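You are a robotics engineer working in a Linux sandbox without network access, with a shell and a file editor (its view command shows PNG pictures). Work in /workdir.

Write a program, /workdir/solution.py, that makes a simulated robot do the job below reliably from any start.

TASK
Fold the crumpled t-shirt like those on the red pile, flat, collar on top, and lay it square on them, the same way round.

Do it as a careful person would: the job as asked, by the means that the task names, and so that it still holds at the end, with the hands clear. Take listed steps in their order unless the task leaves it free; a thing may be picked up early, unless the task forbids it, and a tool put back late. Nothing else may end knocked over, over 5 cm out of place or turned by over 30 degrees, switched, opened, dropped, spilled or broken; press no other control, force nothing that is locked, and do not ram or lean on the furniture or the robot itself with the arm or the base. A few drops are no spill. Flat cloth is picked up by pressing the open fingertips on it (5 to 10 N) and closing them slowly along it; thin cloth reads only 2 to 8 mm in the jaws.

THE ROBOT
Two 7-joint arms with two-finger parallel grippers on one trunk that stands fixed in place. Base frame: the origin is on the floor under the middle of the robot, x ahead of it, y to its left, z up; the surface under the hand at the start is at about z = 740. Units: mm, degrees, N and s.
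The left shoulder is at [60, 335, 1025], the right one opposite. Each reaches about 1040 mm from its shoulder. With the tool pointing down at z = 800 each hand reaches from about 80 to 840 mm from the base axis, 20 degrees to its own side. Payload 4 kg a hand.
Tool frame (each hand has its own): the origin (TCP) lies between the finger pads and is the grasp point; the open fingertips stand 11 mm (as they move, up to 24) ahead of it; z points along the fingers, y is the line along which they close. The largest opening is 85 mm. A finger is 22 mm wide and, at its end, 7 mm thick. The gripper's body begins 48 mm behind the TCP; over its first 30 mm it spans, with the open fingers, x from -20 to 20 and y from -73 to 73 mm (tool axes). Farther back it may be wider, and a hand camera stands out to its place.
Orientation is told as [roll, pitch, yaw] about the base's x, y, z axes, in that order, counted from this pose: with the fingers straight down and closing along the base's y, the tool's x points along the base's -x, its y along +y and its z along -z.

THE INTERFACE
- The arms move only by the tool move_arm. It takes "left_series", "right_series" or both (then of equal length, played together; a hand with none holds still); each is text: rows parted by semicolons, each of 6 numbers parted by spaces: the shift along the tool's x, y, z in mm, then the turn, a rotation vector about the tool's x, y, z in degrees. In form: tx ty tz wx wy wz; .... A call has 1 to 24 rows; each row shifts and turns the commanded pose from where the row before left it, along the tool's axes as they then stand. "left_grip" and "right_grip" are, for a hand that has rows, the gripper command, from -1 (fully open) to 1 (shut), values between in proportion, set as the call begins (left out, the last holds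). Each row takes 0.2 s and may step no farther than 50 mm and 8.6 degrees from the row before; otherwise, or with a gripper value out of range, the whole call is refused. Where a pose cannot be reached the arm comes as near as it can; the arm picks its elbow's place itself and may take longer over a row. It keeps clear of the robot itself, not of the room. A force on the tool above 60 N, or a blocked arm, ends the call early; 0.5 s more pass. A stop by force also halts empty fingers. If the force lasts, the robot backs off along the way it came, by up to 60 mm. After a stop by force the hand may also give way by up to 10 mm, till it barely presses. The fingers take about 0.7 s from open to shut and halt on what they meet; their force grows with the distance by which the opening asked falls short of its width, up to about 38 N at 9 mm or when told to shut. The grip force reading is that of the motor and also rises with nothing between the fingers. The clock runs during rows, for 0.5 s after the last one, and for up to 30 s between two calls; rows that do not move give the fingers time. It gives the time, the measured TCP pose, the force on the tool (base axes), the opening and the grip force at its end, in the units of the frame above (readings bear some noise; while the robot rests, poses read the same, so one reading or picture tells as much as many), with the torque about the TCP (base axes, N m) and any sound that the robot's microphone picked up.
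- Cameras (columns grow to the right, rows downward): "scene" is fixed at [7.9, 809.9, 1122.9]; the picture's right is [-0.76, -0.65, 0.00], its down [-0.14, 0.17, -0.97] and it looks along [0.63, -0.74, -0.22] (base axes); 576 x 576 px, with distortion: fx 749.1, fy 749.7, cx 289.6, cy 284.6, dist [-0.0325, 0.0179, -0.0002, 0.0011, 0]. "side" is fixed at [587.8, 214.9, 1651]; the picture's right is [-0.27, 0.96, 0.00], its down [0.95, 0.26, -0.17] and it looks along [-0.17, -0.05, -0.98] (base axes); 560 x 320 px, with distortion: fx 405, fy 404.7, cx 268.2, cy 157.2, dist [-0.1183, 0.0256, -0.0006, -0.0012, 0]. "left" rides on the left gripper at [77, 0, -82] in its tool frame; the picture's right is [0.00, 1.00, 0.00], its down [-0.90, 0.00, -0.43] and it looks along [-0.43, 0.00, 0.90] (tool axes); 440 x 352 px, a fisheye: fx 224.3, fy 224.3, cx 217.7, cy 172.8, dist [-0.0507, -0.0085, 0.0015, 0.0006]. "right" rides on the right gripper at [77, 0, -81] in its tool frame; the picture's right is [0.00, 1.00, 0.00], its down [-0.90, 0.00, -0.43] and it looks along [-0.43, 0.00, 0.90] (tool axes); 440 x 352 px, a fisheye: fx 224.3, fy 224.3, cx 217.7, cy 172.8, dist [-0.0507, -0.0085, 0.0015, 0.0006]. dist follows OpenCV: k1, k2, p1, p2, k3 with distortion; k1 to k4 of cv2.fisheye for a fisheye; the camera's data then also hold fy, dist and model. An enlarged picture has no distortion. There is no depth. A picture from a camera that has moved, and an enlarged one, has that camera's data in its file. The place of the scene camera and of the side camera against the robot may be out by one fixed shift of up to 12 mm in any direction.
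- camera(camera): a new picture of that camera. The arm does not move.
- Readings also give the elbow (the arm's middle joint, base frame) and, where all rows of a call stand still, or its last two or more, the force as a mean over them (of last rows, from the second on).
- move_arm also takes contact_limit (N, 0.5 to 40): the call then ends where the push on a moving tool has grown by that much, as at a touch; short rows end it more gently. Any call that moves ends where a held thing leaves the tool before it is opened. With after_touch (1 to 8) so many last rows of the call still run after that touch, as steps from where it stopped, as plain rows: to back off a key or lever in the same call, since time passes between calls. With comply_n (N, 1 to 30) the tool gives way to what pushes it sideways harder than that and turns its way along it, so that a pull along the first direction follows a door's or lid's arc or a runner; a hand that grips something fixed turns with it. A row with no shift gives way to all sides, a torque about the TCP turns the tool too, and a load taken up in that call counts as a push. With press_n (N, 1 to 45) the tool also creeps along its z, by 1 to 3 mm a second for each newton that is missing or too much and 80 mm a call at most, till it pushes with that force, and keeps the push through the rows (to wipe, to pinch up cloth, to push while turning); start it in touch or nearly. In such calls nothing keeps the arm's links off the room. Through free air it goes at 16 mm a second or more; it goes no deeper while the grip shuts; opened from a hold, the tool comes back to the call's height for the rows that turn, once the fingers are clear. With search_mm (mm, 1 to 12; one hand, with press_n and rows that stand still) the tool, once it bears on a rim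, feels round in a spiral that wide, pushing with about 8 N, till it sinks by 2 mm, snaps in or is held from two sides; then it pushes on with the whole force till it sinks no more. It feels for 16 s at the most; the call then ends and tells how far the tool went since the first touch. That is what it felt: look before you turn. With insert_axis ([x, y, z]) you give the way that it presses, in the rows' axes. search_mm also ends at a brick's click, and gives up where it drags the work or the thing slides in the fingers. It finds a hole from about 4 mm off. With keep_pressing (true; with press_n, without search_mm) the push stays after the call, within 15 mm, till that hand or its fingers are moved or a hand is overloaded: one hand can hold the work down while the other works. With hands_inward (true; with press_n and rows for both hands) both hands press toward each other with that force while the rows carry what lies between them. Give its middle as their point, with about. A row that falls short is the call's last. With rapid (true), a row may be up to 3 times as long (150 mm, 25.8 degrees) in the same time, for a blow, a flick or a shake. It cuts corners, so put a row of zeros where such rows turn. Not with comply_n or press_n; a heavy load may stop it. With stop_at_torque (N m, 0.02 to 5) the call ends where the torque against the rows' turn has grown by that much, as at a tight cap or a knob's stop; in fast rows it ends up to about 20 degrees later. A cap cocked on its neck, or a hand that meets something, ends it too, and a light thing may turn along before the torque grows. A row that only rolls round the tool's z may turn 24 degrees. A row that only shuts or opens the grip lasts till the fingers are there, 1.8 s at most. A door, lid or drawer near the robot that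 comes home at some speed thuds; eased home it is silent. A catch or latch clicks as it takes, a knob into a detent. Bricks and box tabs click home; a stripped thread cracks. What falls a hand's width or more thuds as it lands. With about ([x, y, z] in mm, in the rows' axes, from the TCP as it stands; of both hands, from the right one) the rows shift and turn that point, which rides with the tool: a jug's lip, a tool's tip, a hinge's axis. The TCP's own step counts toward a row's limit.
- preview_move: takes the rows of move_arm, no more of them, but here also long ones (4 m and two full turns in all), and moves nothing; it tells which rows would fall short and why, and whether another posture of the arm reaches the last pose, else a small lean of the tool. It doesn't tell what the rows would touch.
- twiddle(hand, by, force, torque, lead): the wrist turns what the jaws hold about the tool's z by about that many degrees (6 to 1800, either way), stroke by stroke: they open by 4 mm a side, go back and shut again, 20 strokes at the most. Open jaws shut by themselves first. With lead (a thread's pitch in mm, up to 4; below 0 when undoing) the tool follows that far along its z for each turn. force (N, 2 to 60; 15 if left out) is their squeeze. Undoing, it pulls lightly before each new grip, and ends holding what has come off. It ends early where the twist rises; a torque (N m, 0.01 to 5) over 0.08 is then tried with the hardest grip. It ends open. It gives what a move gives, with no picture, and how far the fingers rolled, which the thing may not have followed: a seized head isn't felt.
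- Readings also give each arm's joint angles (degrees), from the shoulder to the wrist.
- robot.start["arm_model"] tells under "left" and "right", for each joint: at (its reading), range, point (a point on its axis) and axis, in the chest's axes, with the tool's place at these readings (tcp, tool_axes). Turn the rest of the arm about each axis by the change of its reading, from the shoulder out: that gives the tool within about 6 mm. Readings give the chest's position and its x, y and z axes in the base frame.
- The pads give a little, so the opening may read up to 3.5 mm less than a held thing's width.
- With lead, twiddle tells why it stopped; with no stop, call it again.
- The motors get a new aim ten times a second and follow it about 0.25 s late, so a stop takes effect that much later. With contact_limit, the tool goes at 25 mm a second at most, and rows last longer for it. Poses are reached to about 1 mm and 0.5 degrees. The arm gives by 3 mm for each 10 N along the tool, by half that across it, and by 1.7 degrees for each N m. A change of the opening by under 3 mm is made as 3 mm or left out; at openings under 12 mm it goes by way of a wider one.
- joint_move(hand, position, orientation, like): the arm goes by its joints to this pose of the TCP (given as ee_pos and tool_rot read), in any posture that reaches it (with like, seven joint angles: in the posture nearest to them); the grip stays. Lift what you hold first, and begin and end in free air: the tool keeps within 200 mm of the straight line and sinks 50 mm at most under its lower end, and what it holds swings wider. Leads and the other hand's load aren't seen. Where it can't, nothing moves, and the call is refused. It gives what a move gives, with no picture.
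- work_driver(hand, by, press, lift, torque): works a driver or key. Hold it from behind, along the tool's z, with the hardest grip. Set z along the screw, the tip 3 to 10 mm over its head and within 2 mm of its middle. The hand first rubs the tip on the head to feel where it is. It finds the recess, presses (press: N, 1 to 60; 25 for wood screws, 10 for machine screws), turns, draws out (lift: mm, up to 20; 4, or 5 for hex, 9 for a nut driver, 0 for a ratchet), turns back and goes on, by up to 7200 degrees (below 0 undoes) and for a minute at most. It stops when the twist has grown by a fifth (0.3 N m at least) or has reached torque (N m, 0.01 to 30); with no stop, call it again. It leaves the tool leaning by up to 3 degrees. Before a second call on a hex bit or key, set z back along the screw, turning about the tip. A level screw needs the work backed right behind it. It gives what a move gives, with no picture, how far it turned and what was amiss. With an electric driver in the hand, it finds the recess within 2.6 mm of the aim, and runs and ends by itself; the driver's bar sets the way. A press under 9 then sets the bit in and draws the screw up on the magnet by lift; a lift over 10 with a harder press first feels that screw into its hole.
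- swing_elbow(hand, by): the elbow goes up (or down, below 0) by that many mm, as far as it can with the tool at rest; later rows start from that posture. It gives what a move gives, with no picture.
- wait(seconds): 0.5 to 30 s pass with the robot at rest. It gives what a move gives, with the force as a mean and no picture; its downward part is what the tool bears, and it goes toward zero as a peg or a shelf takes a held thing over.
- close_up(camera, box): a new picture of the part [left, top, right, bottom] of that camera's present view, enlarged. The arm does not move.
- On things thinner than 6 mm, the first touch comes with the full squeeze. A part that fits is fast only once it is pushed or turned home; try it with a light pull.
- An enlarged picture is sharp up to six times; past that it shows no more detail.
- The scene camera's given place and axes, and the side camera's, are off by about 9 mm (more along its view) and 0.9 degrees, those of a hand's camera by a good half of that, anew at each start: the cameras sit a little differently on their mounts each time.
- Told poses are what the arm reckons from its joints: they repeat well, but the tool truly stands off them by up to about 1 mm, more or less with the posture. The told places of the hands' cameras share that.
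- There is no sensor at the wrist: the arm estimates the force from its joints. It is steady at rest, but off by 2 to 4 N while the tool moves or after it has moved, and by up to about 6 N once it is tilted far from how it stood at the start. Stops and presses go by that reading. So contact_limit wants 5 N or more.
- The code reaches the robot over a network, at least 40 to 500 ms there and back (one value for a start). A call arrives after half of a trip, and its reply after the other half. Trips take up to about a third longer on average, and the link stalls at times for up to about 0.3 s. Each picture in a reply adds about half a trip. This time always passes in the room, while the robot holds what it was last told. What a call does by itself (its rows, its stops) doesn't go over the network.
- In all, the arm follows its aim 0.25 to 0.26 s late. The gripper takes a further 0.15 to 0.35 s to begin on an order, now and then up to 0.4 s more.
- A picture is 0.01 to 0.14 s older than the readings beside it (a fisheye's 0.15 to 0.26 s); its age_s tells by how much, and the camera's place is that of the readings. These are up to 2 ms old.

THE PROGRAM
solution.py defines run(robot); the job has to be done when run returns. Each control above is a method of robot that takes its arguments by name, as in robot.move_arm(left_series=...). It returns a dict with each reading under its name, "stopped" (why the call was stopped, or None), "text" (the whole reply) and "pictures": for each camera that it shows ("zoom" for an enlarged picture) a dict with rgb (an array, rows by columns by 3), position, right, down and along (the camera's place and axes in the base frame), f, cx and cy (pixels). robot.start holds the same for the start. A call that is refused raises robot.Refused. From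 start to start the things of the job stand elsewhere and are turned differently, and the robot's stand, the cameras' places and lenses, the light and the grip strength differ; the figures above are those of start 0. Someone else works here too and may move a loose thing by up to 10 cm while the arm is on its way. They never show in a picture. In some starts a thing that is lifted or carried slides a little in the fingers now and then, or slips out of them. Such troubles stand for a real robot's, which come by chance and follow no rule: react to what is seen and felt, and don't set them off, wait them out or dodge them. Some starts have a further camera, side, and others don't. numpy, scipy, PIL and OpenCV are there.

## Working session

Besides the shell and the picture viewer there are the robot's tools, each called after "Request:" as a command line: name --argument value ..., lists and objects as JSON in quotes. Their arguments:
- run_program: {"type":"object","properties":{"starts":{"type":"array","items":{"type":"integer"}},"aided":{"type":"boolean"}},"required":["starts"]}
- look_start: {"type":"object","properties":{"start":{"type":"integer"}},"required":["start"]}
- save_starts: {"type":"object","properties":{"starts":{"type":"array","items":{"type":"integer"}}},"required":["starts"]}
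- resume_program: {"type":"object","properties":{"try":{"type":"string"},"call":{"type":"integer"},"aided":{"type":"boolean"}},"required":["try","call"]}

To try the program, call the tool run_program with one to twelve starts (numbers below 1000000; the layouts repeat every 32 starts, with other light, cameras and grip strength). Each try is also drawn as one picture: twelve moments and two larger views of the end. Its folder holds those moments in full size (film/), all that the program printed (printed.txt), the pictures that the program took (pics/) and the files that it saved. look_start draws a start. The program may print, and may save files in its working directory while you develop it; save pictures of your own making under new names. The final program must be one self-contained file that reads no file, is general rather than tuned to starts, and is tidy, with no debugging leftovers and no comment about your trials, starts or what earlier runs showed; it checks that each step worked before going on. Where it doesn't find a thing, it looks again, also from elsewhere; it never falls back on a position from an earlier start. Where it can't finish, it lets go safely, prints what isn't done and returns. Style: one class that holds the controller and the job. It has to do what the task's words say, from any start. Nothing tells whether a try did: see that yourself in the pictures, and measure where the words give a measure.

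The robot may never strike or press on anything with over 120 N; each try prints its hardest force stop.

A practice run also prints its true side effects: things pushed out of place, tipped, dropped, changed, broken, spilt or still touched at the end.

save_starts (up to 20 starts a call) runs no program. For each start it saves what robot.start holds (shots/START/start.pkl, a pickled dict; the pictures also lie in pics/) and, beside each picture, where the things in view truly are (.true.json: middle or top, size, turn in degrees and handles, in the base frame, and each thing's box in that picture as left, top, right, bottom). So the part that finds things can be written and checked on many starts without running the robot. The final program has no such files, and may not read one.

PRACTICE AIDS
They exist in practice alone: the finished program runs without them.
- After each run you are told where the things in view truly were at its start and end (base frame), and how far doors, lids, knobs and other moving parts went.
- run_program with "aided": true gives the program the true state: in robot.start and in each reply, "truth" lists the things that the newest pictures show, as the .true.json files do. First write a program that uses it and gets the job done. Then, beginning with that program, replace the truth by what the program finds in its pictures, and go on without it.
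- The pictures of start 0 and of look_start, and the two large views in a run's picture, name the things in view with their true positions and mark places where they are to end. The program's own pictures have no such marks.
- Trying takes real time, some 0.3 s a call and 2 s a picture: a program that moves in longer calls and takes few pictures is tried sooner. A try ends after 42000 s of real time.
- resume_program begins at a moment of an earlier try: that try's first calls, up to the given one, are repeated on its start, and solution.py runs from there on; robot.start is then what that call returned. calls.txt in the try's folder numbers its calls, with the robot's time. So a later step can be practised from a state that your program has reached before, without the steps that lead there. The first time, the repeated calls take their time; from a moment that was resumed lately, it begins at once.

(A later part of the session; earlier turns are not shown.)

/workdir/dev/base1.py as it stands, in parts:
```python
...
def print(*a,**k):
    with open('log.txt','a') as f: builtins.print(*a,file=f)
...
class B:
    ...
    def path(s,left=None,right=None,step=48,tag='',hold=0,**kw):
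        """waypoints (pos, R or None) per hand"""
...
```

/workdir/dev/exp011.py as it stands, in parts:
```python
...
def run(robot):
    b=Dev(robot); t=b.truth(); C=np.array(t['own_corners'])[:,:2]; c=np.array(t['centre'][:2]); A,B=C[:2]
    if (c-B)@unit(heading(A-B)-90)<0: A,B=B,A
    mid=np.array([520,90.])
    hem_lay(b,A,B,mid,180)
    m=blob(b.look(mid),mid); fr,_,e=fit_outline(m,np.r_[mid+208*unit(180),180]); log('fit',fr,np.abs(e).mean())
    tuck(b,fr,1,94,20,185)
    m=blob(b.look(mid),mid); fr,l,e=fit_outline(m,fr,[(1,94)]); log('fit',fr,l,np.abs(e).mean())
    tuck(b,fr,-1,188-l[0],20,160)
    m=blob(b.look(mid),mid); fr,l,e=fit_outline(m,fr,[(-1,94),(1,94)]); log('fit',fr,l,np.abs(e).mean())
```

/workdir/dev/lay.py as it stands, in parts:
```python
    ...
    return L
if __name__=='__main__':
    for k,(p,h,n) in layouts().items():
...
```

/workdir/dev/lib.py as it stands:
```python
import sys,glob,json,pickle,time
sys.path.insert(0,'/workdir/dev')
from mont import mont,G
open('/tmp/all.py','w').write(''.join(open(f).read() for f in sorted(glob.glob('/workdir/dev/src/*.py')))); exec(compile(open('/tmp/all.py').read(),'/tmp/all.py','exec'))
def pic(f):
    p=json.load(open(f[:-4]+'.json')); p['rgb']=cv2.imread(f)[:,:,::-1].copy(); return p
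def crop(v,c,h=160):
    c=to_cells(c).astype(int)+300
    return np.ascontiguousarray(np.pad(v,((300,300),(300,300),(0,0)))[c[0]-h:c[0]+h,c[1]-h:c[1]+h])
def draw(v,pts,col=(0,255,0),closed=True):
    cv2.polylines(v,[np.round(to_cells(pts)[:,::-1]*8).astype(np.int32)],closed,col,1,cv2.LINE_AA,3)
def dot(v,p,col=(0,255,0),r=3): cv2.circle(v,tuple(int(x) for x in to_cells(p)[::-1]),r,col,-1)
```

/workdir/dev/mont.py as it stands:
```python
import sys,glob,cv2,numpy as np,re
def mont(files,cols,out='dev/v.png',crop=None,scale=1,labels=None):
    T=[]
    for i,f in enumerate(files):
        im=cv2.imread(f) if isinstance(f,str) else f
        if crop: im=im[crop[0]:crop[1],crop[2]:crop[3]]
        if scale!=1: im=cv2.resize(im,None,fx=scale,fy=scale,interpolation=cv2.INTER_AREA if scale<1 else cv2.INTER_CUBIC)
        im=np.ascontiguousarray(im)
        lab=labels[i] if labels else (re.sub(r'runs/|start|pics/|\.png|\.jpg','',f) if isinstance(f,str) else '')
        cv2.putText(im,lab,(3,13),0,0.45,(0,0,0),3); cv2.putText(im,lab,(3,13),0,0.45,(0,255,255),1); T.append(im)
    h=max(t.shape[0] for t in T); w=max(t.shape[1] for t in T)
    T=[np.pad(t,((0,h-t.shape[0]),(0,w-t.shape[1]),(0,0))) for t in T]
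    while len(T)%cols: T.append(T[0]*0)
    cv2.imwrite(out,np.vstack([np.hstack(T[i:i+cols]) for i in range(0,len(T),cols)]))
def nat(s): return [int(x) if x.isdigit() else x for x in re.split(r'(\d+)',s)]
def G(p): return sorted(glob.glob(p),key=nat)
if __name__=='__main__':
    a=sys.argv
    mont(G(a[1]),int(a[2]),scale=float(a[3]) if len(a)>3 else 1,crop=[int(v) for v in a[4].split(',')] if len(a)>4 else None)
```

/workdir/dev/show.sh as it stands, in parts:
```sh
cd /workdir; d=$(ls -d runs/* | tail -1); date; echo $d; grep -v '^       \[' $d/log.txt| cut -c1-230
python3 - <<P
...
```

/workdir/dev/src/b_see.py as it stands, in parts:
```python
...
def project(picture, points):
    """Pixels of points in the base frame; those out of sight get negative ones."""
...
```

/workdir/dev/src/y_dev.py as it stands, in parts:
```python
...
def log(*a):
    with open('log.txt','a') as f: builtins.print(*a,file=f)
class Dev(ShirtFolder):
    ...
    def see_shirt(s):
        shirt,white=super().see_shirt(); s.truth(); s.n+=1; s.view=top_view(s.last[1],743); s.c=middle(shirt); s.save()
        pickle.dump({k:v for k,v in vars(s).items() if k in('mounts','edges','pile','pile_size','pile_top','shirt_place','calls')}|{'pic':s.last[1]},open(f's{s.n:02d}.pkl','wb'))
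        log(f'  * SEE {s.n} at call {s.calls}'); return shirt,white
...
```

View /workdir/dev/v.png

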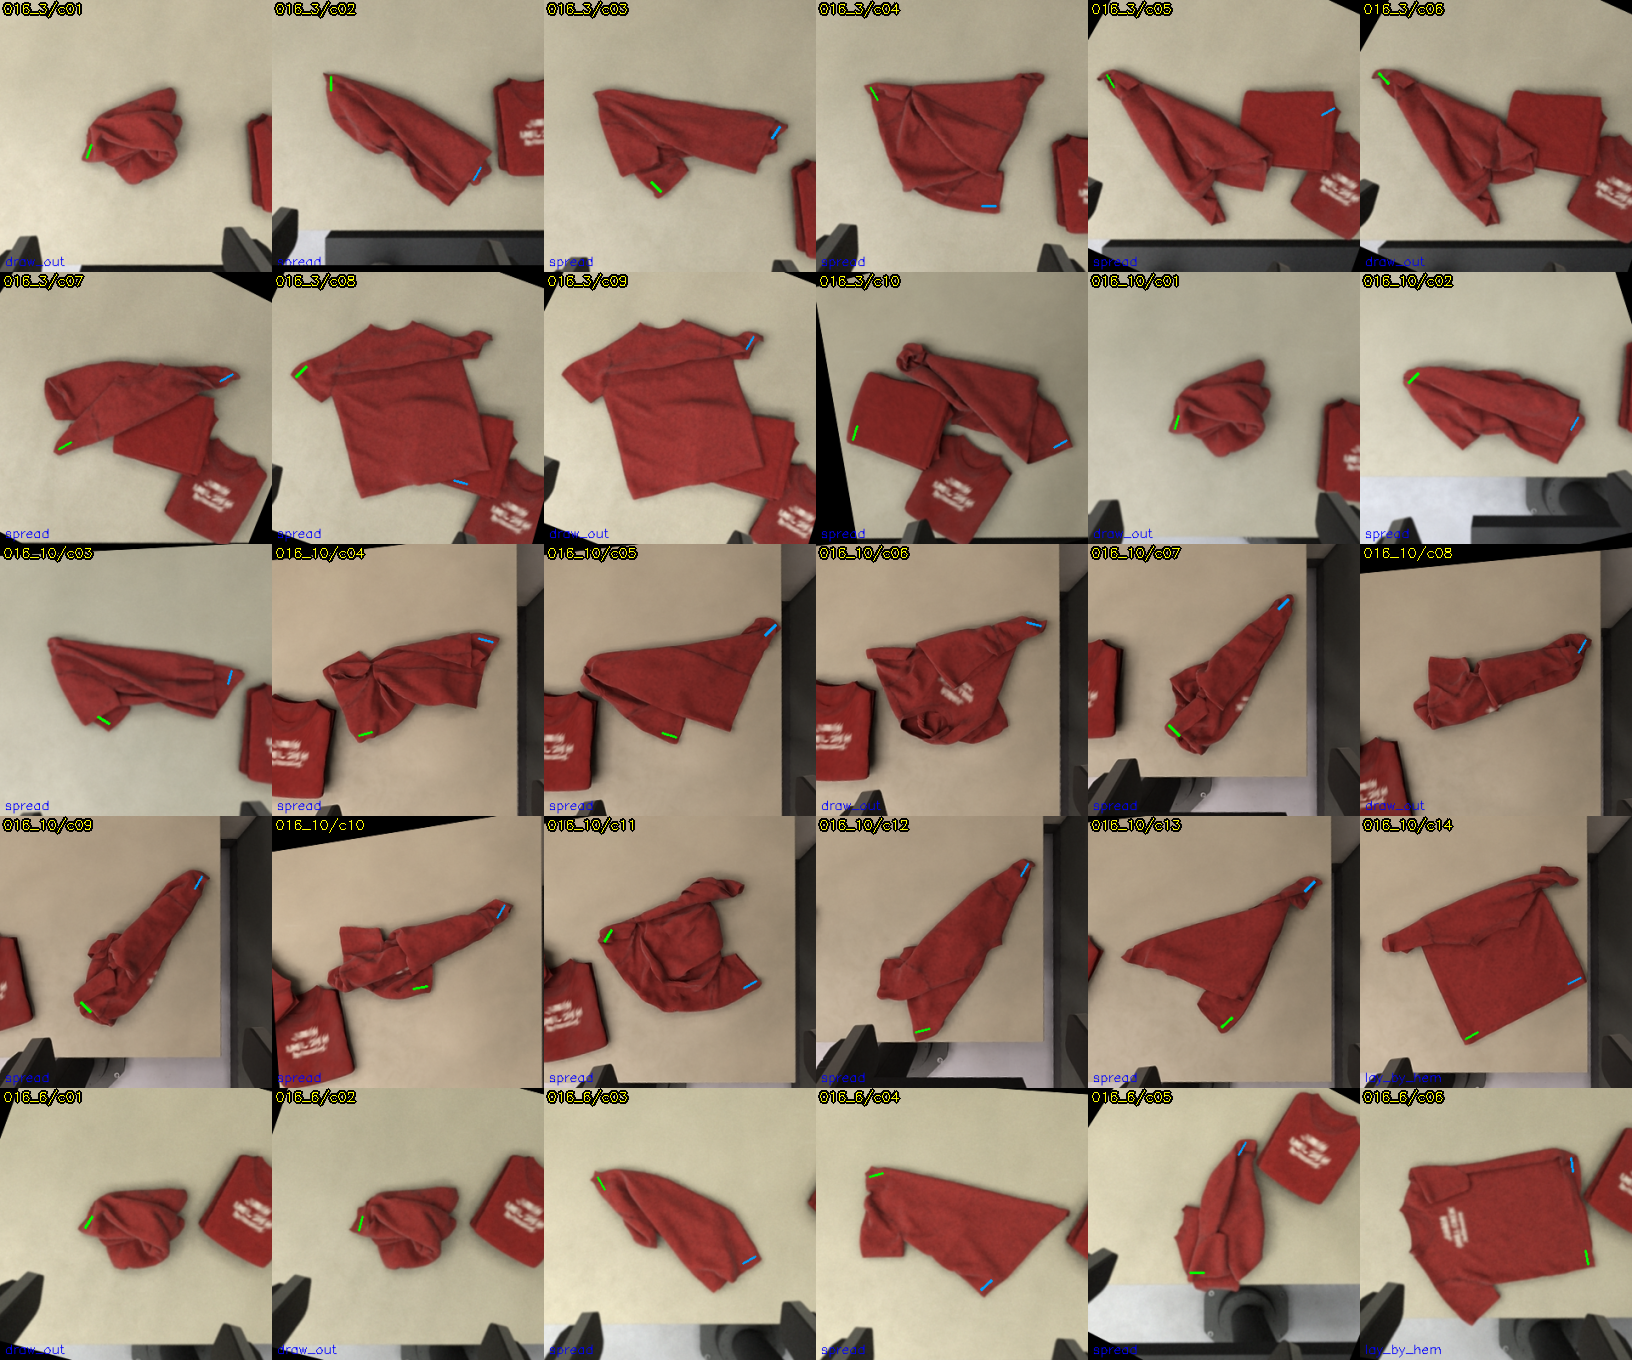

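```bash
cd /workdir; cat > dev/zs.py <<'E'
from lib import *
import re,ast
def steps(d):
    T=[];t=None
    for ln in open(d+'/log.txt'):
        if ln.startswith('   truth'): t=ast.literal_eval(ln[9:])
        m=re.match(r'  \* SEE (\d+)',ln)
        if m: T.append(t)
    return T
def zoom(d,n,half=290,g=1.1):
    s=pickle.load(open(f'{d}/s{n:02d}.pkl','rb')); t=steps(d)[n-1]; c=s['shirt_place']
    k=int(2*half/g); P=np.dstack([c[0]+half-g*np.indices((k,k))[0],c[1]+half-g*np.indices((k,k))[1],np.full((k,k),743.)])
    px=project(s['pic'],P).astype(np.float32); v=cv2.remap(np.ascontiguousarray(s['pic']['rgb'][:,:,::-1]),px[...,0],px[...,1],cv2.INTER_CUBIC)
    v=cv2.convertScaleAbs(v,alpha=1.35)
    if t:
        for nm,p in zip(['H1','H2','S1','S2','N'],t['own_corners']+[t['neck']]):
            q=(int((c[1]+half-p[1])/g),int((c[0]+half-p[0])/g)); cv2.circle(v,q,3,(0,255,255),-1); cv2.putText(v,f'{nm} {p[2]-740:.0f}',(q[0]+4,q[1]),0,0.45,(255,255,0),1)
    return v
if __name__=='__main__':
    L=[(a.split(':')[0],int(n)) for a in sys.argv[1:] for n in a.split(':')[1].split(',')]
    mont([zoom('runs/'+d.replace('_','_start'),n) for d,n in L],3,labels=[f'{d}:{n}' for d,n in L])
E
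python3 dev/zs.py 016_3:2,3,4 016_10:3,4,6 016_9:3,4,5;  for s in 0 3 5 6 7 9 10; do echo == $s; grep -E 'pinch>grip|open_out>spread 2r|SEE' runs/016_start$s/log.txt | head -24| sed -E 's/.*SEE ([0-9]+).*/\nSEE\1/; s/^\[.*(grip|spread) [0-9]+r/\1/; s/F\[[^]]*\]//g; s/stopped[^L]*/STOP/; s/, -?[0-9]+, -?[0-9]+, -?[0-9]+, -?[0-9]+\]/]/g' | tr '\n' ' ' | sed 's/SEE/\nSEE/g'; echo; done
```

```text
== 0
 
SEE1 grip  L[565, 423]  w2.9  
SEE2 grip  L[643, 478]  w5.2 R[388, 228]  w3.9 spread STOPL[338, 620]  w3.1 R[260, 194]  w3.6  
SEE3 grip  L[454, 463]  w2.3 R[490, 189]  w4.7  
SEE4 grip  L[318, 348]  w3.9 R[410, 117]  w3.9  
SEE5 grip  L[316, 353]  w4.7 R[732, 351]  w3.6  
SEE6 grip  L[359, 438]  w4.7 R[375, 218]  w2.3 
== 3
 
SEE1 grip  L[450, 437]  w1.6  
SEE2 grip  L[528, 446]  w5.1 R[317, 104]  w3.5  
SEE3 grip  L[475, 382]  w3.8 R[602, 102]  w5.1 spread STOPL[288, 495]  w3.8 R[287, 82]  w3.2  
SEE4 grip  L[635, 483]  w3.2 R[369, 214]  w3.8 spread  L[367, 574]  w3.2 R[211, 142]  w3.5  
SEE5 grip  L[557, 439]  w4.8 R[484, -66]  w0.0 grip  R[486, -69]  w0.0 grip  L[557, 439]  w31.7 R[487, -69]  w32.0  
SEE6 grip  L[564, 446]  w4.8  
SEE7 grip  L[413, 249]  w3.2 R[572, -128]  w6.1  
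SEE8 grip  L[636, 392]  w3.2 R[375, 21]  w0.0 grip  R[376, 22]  w0.0 grip  L[636, 392]  w32.3 R[376, 23]  w32.0  
SEE9 grip  R[705, -24]  w4.5 
== 5
 
SEE1 grip  L[475, 220]  w2.0  
SEE2 grip  L[308, 176]  w3.2 R[282, -219]  w4.8 
== 6
 
SEE1 grip  L[622, 308]  w6.3  
SEE2 grip  L[619, 305]  w5.2  
SEE3 grip  L[664, 535]  w4.5 R[484, 188]  w5.2 spread  L[390, 573]  w4.9 R[311, 122]  w2.8  
SEE4 grip  L[772, 495]  w1.8 R[514, 238]  w3.5 spread  L[391, 574]  w0.3 R[310, 121]  w3.1  
SEE5 grip  L[359, 186]  w8.0 R[651, 81]  w5.2 spread STOPL[301, 391]  w5.9 R[362, 43]  w3.1  
SEE6  
SEE7  
SEE8  
SEE9  
SEE10  
SEE11  
SEE12  
SEE13  
SEE14  
SEE15  
SEE16 
== 7
 
SEE1 grip  L[599, 520]  w1.5  
SEE2 grip  L[534, 604]  w3.6 R[423, 210]  w3.9  
SEE3 grip  L[468, 659]  w3.9 R[445, 367]  w2.4  
SEE4 grip  L[410, 57]  w3.9 R[744, -204]  w4.8  
SEE5 grip  L[331, 542]  w3.3 R[371, 283]  w3.9 
== 9
 
SEE1 grip  L[419, 492]  w4.8  
SEE2 grip  L[273, 676]  w3.3 R[359, 299]  w4.8 spread  L[231, 614]  w3.0 R[231, 154]  w4.4  
SEE3 grip  L[433, 478]  w3.7 R[579, 176]  w4.1 spread STOPL[232, 591]  w3.7 R[231, 174]  w4.1  
SEE4 grip  L[604, 593]  w4.4 R[309, 324]  w3.7  
SEE5 grip  L[492, 538]  w4.8 R[378, 303]  w3.0  
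SEE6 grip  L[285, -13]  w4.8 R[592, -41]  w4.4 
== 10
 
SEE1 grip  L[551, 447]  w1.9  
SEE2 grip  L[512, 599]  w6.0 R[406, 220]  w3.6  
SEE3 grip  L[520, 437]  w3.1 R[620, 139]  w4.1 spread STOPL[302, -121]  w2.9 R[372, -512]  w4.1  
SEE4 grip  L[515, -144]  w6.7 R[735, -427]  w5.5 spread  L[298, -91]  w6.0 R[377, -542]  w3.6  
SEE5 grip  L[501, -235]  w4.8 R[747, -474]  w4.1 spread STOPL[297, -98]  w4.3 R[376, -534]  w3.6  
SEE6 grip  R[739, -439]  w4.8  
SEE7 grip  L[389, -188]  w5.3 R[687, -443]  w4.8 spread  L[295, -149]  w4.8 R[453, -579]  w4.3  
SEE8 grip  R[786, -455]  w3.1  
SEE9 grip  L[398, -183]  w3.6 R[692, -447]  w4.1  
SEE10 grip  L[566, -214]  w4.3 R[746, -404]  w4.3 
```

View /workdir/dev/v.png

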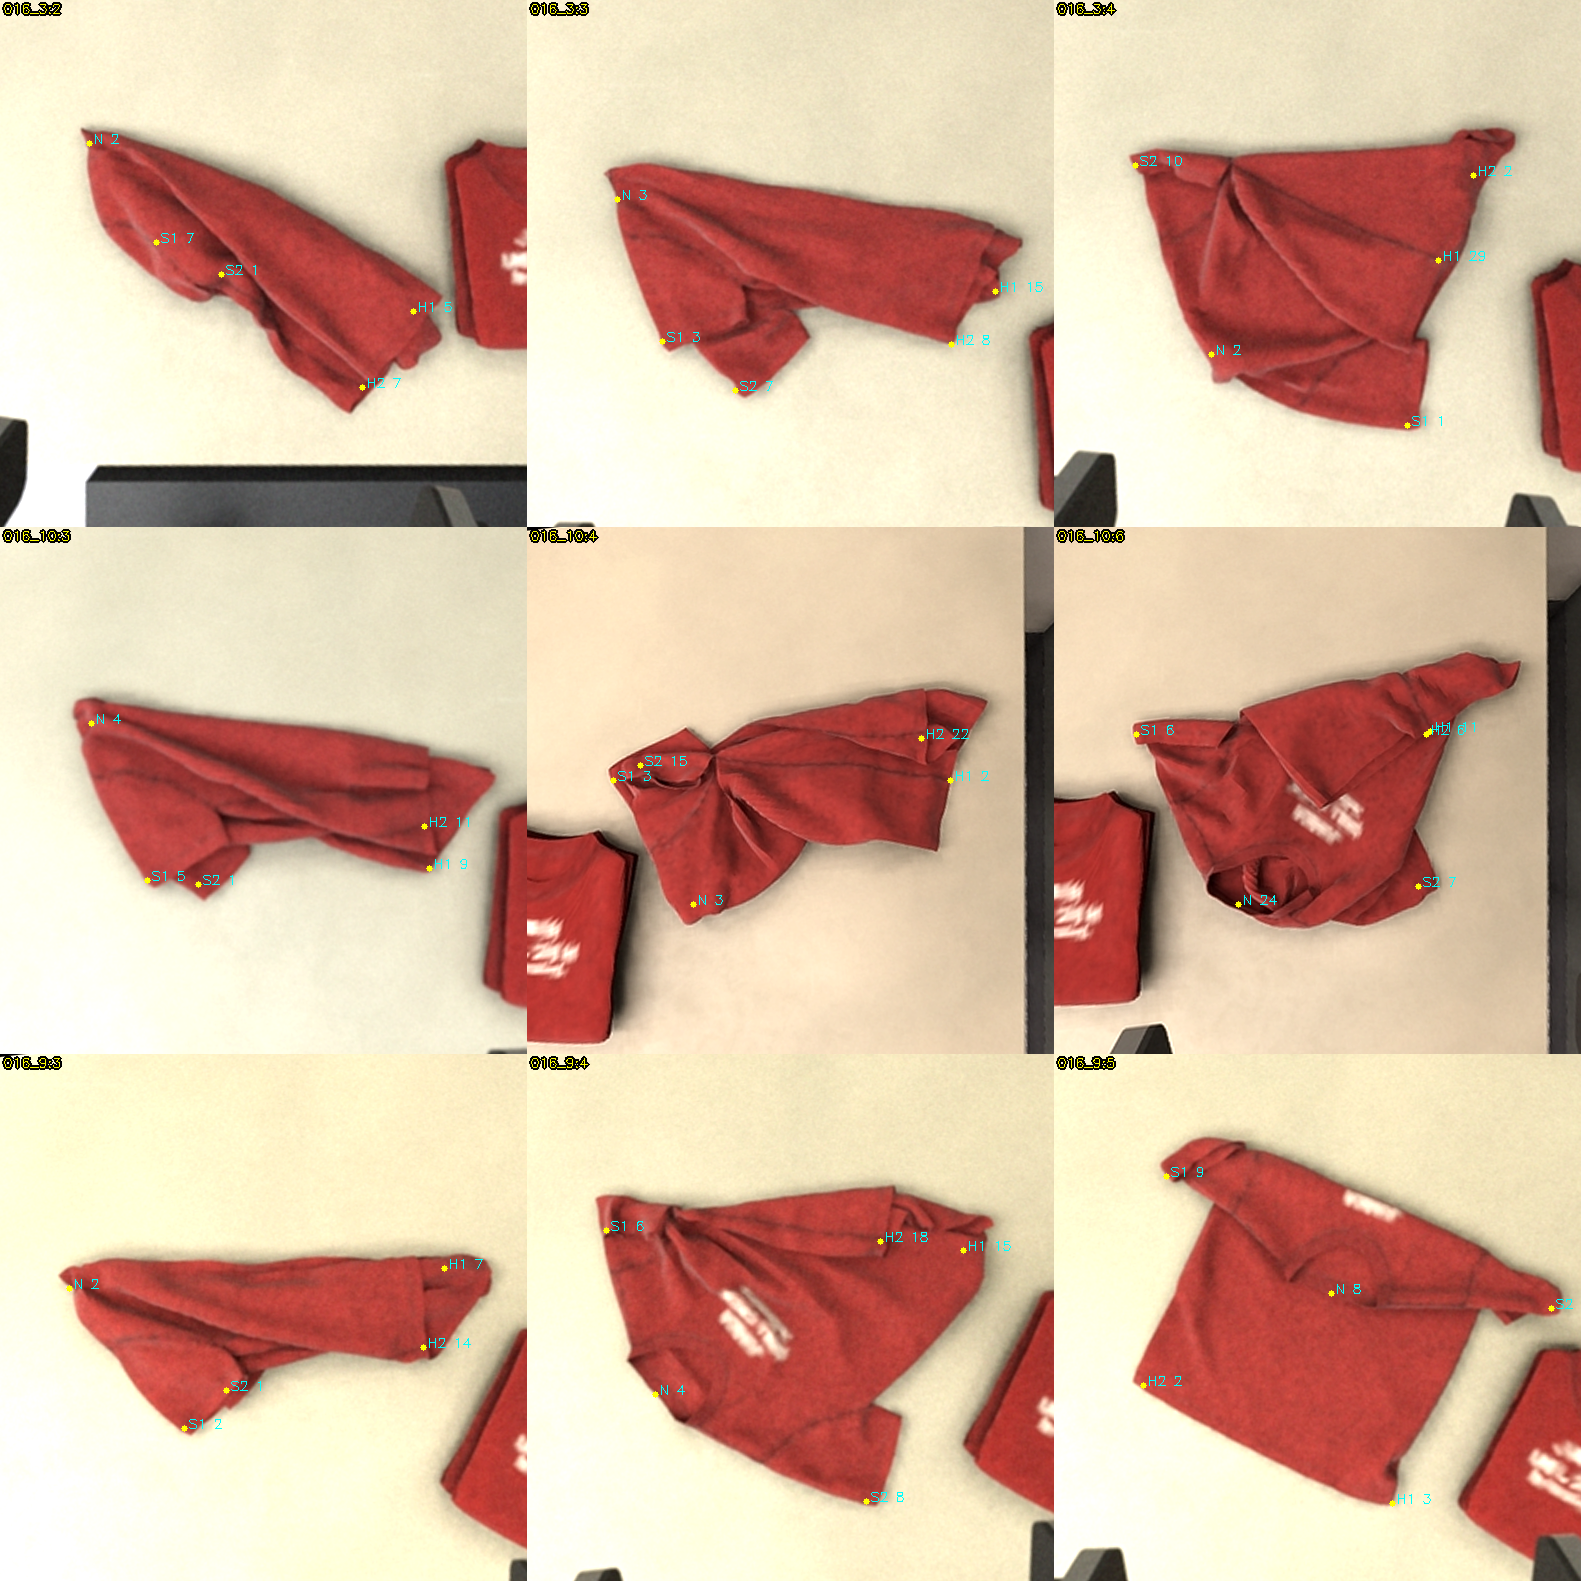

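```bash
cd /workdir; ls runs/016_start10/c*.png | wc -l; grep -E '^  \* (hem|tuck|trouble|SEE)' runs/016_start10/log.txt | sed -n '14,70p' | cut -c1-200; grep -E '^  \* (hem|tuck)' runs/016_start{0,6,7,9}/log.txt | cut -c1-200 | head -20; grep -h 'shut' runs/01[34]*/log.txt | head -5 | cut -c1-150;  python3 - <<'E'
import sys; sys.path.insert(0,'dev')
from mont import *
fs=G('runs/016_start10/c*.png')[13:31]
print(len(fs)); mont(fs,6,scale=0.85)
E
```

```text
24
  * SEE 12 at call 231
  * SEE 13 at call 243
  * SEE 14 at call 255
  * hem False [ 802.6 -168.    27.5] body [  4.1  18.9 104.9 120. ] sleeves [22.2 58.3 81.2] print 0.0
  * SEE 15 at call 266
  * hem True [ 765.  -217.5  -18.4] body [ 2.7  6.1 11.6 15. ] sleeves [14.9 37.9 57.9] print 3424.0
  * SEE 16 at call 277
  * hem True [ 724.4 -127.4    1.9] body [ 3.7 10.  14.9 17.5] sleeves [15.8 23.7 38.9] print 3464.0
  * SEE 17 at call 288
  * hem True [ 814.5 -148.9   -2. ] body [ 4.3  6.6  8.7 15.2] sleeves [20.9 36.4 58. ] print 3476.0
  * SEE 18 at call 298
  * tuck [ 812.2 -122.9   -2. ] {1: np.float64(82.01981624150015)} body [ 1.6  2.4  8.  10.4] print 3408.0 [  5.8 120.5]
  * trouble the arms can't reach the fold
  * SEE 19 at call 303
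  * SEE 20 at call 329
  * trouble the arm stopped in row 2 (left hand): the held thing left the tool; the commanded pose is now the measured one
  * SEE 21 at call 351
  * SEE 22 at call 363
  * hem False [ 521.3  -29.1 -263. ] body [14.6 28.  55.6 81.5] sleeves [101.  126.  149.2] print 3176.0
  * SEE 23 at call 374
  * SEE 24 at call 416
  * trouble the right hand fell short
  * trouble the right hand fell short
runs/016_start0/log.txt:  * hem False [878.9 421.2   7.9] body [ 22.4  77.4 189.2 201.9] sleeves [ 92.3 164.1 185.1] print 3400.0
runs/016_start0/log.txt:  * hem False [733.5 404.7  22.9] body [14.8 31.  55.9 68. ] sleeves [ 72.5  95.3 110.1] print 3820.0
runs/016_start0/log.txt:  * hem False [732.1 397.6  22.2] body [13.6 28.3 57.4 72.5] sleeves [ 73.3  90.7 115.1] print 3880.0
runs/016_start0/log.txt:  * hem False [775.7 363.4   6.2] body [ 5.4 22.9 78.6 96.1] sleeves [ 8.6 31.6 55.8] print 2924.0
runs/016_start6/log.txt:  * hem True [ 496.2  464.6 -254.8] body [ 7.9 10.8 16.3 26.8] sleeves [19.6 48.5 62. ] print 3916.0
runs/016_start6/log.txt:  * hem True [ 499.3  465.4 -255.3] body [ 7.6 10.5 15.8 26.6] sleeves [18.8 50.7 63.1] print 3932.0
runs/016_start6/log.txt:  * hem True [ 493.9  466.  -254.5] body [ 7.3 11.1 17.  25.1] sleeves [21.  47.  59.2] print 3920.0
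runs/016_start6/log.txt:  * hem True [ 498.8  464.9 -255.1] body [ 7.7 10.4 15.9 26.8] sleeves [18.4 50.5 63.7] print 3912.0
runs/016_start6/log.txt:  * hem True [ 496.2  465.1 -254.8] body [ 7.9 10.6 16.5 26.1] sleeves [19.5 46.8 61.2] print 3924.0
runs/016_start6/log.txt:  * hem True [ 498.3  465.4 -255.1] body [ 7.9 10.4 16.2 25.9] sleeves [19.2 48.1 61.9] print 3916.0
runs/016_start6/log.txt:  * hem True [ 493.6  464.7 -254.5] body [ 7.7 11.1 17.  25.5] sleeves [20.7 46.3 59.6] print 3920.0
runs/016_start6/log.txt:  * hem True [ 498.1  465.6 -255.1] body [ 7.5 10.5 16.3 25.9] sleeves [19.2 47.9 61.7] print 3920.0
runs/016_start6/log.txt:  * hem True [ 497.5  464.2 -254.7] body [ 7.8 10.8 16.2 27.6] sleeves [20.5 48.4 61.4] print 3908.0
runs/016_start6/log.txt:  * hem True [ 507.5  465.7 -256.3] body [ 7.6 10.4 13.7 28.7] sleeves [25.5 55.9 70.1] print 3904.0
runs/016_start6/log.txt:  * hem True [ 510.4  465.9 -256.7] body [ 7.6 10.7 13.9 29.7] sleeves [28.4 58.5 72.7] print 3912.0
runs/016_start6/log.txt:  * hem True [ 498.8  464.9 -255.2] body [ 7.5 10.4 15.9 26.8] sleeves [19.  49.5 62.6] print 3928.0
runs/016_start6/log.txt:  * hem True [ 497.9  465.4 -255.1] body [ 7.9 10.5 16.4 25.9] sleeves [18.2 48.3 62.3] print 3920.0
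runs/016_start6/log.txt:  * hem True [ 499.3  465.6 -255.3] body [ 7.7 10.6 16.2 26.4] sleeves [18.8 49.1 62.7] print 3924.0
runs/016_start6/log.txt:  * hem True [ 510.4  465.8 -256.7] body [ 7.3 10.7 13.6 29.4] sleeves [25.5 57.7 72.7] print 3936.0
runs/016_start6/log.txt:  * hem True [ 534.2  467.3 -260.5] body [ 2.9  7.2 20.1 32.9] sleeves [47.5 79.3 94.7] print 3912.0
11
```

View /workdir/dev/v.png

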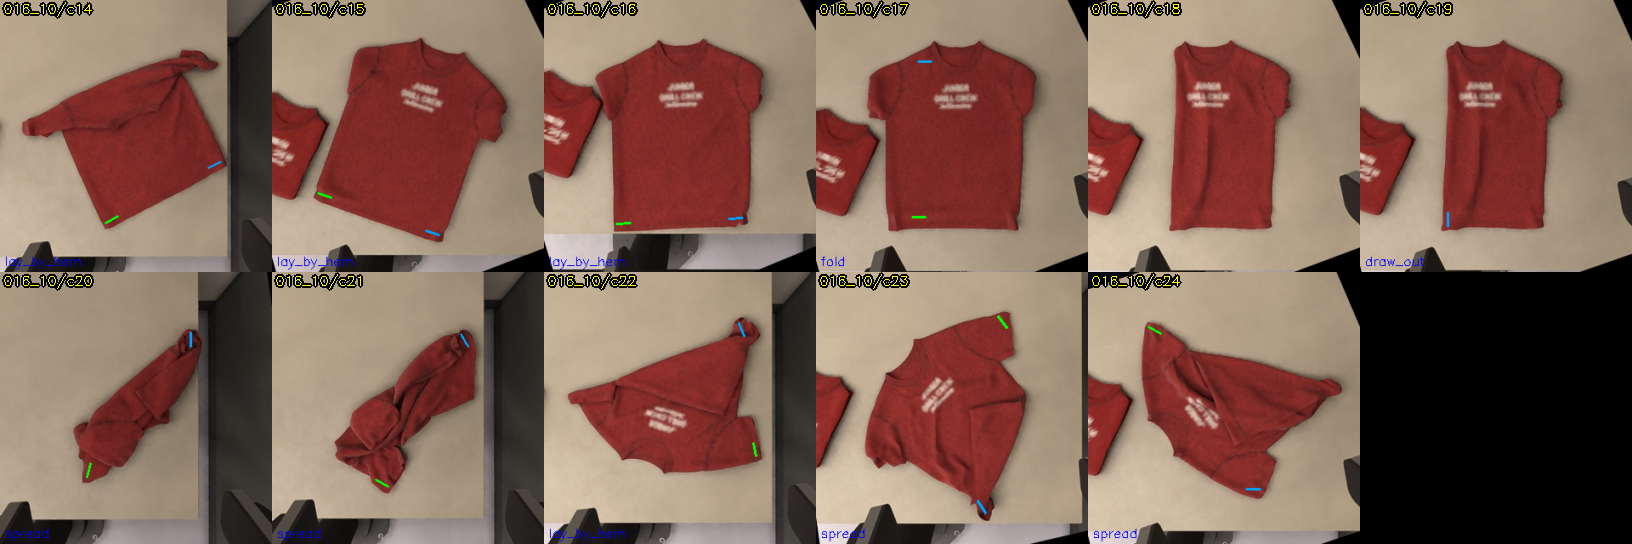

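```bash
cd /workdir; ls runs | cut -c1-3 | uniq | tr '\n' ' '; for r in 011 012 013 014; do d=$(ls -d runs/${r}* | head -1); echo $d; grep -B1 -E 'shut|grip' $d/log.txt | head -4 | cut -c1-170; done; grep -n -i "preview" -r dev/*.py dev/src_old | head; grep -h -A6 -i preview runs/00*/printed.txt runs/00*/log.txt 2>/dev/null | head -30 | cut -c1-400; python3 - <<'E'
import re,glob,collections
T=collections.defaultdict(list)
for f in glob.glob('runs/016_*/log.txt'):
    p=None
    for ln in open(f):
        m=re.match(r'\[ *(\d+)\] #(\d+) t=([\d.]+) (\S+)',ln)
        if m:
            c=(int(m[1]),float(m[3]))
            if p: T[m[4]].append((c[0]-p[0],c[1]-p[1]))
            p=c
import numpy as np
for k,v in sorted(T.items(),key=lambda kv:-sum(x[0] for x in kv[1]))[:16]: print(k,len(v),np.mean(v,0).round(1),np.sum(v,0)[0])
E
```

```text
003 004 005 006 007 008 009 010 011 012 013 014 015 016 017 runs/011_start8
[    6] #2 t=55.4 carry>pinch>move 3r  L[569, 190, 742, -1, 0, 0] F[0.0, -1.9, 5.6] w32.4 R[566, -71, 742, 0, 0, 0] F[-0.3, 0.3, 1.9] w32.4
[   63] #3 t=61.0 carry>pinch>grip 1r  L[569, 189, 742, -1, 1, 0] F[-1.5, -1.8, 8.1] w4.0 R[565, -70, 742, 0, 0, 1] F[-1.2, 1.9, 6.0] w2.3
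--
[  128] #5 t=67.9 hem_lay>carry>move 4r  L[716, 215, 744, 0, 0, 0] F[-0.8, -1.5, 2.1] w2.3 R[716, -35, 745, 0, 1, 0] F[-1.4, 1.8, 0.3] w2.3
runs/012_start8
[    6] #2 t=123.3 carry>pinch>move 3r  L[527, 157, 743, -90, -15, 0] F[-2.0, -1.8, 5.4] w29.5 R[530, 9, 743, -89, -20, 0] F[-0.6, 0.1, 4.7] w30.1
[   18] #3 t=124.7 carry>pinch>grip 1r  L[528, 156, 744, -90, -15, 0] F[-0.1, -3.2, 5.7] w2.3 R[530, 8, 744, -89, -20, 1] F[-0.7, 0.9, 5.0] w2.9
--
[  103] #5 t=135.0 half>carry>move 18r  L[488, -216, 787, -29, -12, -29] F[-0.6, -1.0, -0.4] w2.3 R[627, -273, 789, -28, -15, -23] F[0.0, 0.0, 2.3] w2.9
runs/013_start8
[    7] #2 t=123.3 run>move 3r  L[527, 143, 741, 90, -8, 0] F[-1.7, -1.8, 2.4] w50.4 R[531, -6, 741, -90, -8, 0] F[-0.3, 1.1, 3.4] w40.0
[   56] #3 t=126.6 run>grip 1r  L[528, 143, 744, 90, -8, 0] F[-0.6, -1.2, 9.8] w6.5 R[531, -5, 743, -90, -9, 0] F[-0.4, 0.9, 5.1] w5.2
--
[  245] #9 t=132.8 run>move 12r  L[662, 147, 749, 90, -8, 0] F[-2.5, -1.0, 7.4] w6.5 R[663, -2, 747, -90, -8, 0] F[-0.6, 0.9, 3.1] w5.2
runs/014_start0
pinch>pinch>grip 152 [45.5  3.1] 6914.0
open_out>spread 60 [48.8  3.3] 2930.0
open_out>draw_out>lay_down 63 [45.5  3.2] 2865.0
pinch>pinch>travel 138 [16.7 12.3] 2305.0
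open_out>spread>lay_down 55 [32.7  2.5] 1799.0
pinch>pinch>touch_down 126 [14.   1.4] 1764.0
open_out>lay_by_hem>lay_down 29 [43.2  3.7] 1253.0
open_out>let_go>lay_down 14 [66.2  4.3] 927.0
look>look>travel 291 [2.9 3.2] 844.0
spread>lay_down>grip 26 [25.8  2. ] 672.0
let_go>lay_down 10 [63.5  4.9] 635.0
open_out>let_go>grip 85 [5.9 1.5] 504.0
draw_out>lay_down>grip 17 [26.4  1.9] 448.0
spread>pinch>pinch 44 [9.4 1.5] 412.0
draw_out>pinch>pinch 69 [5.  1.3] 343.0
open_out>let_go 85 [3.7 1.1] 314.0
```

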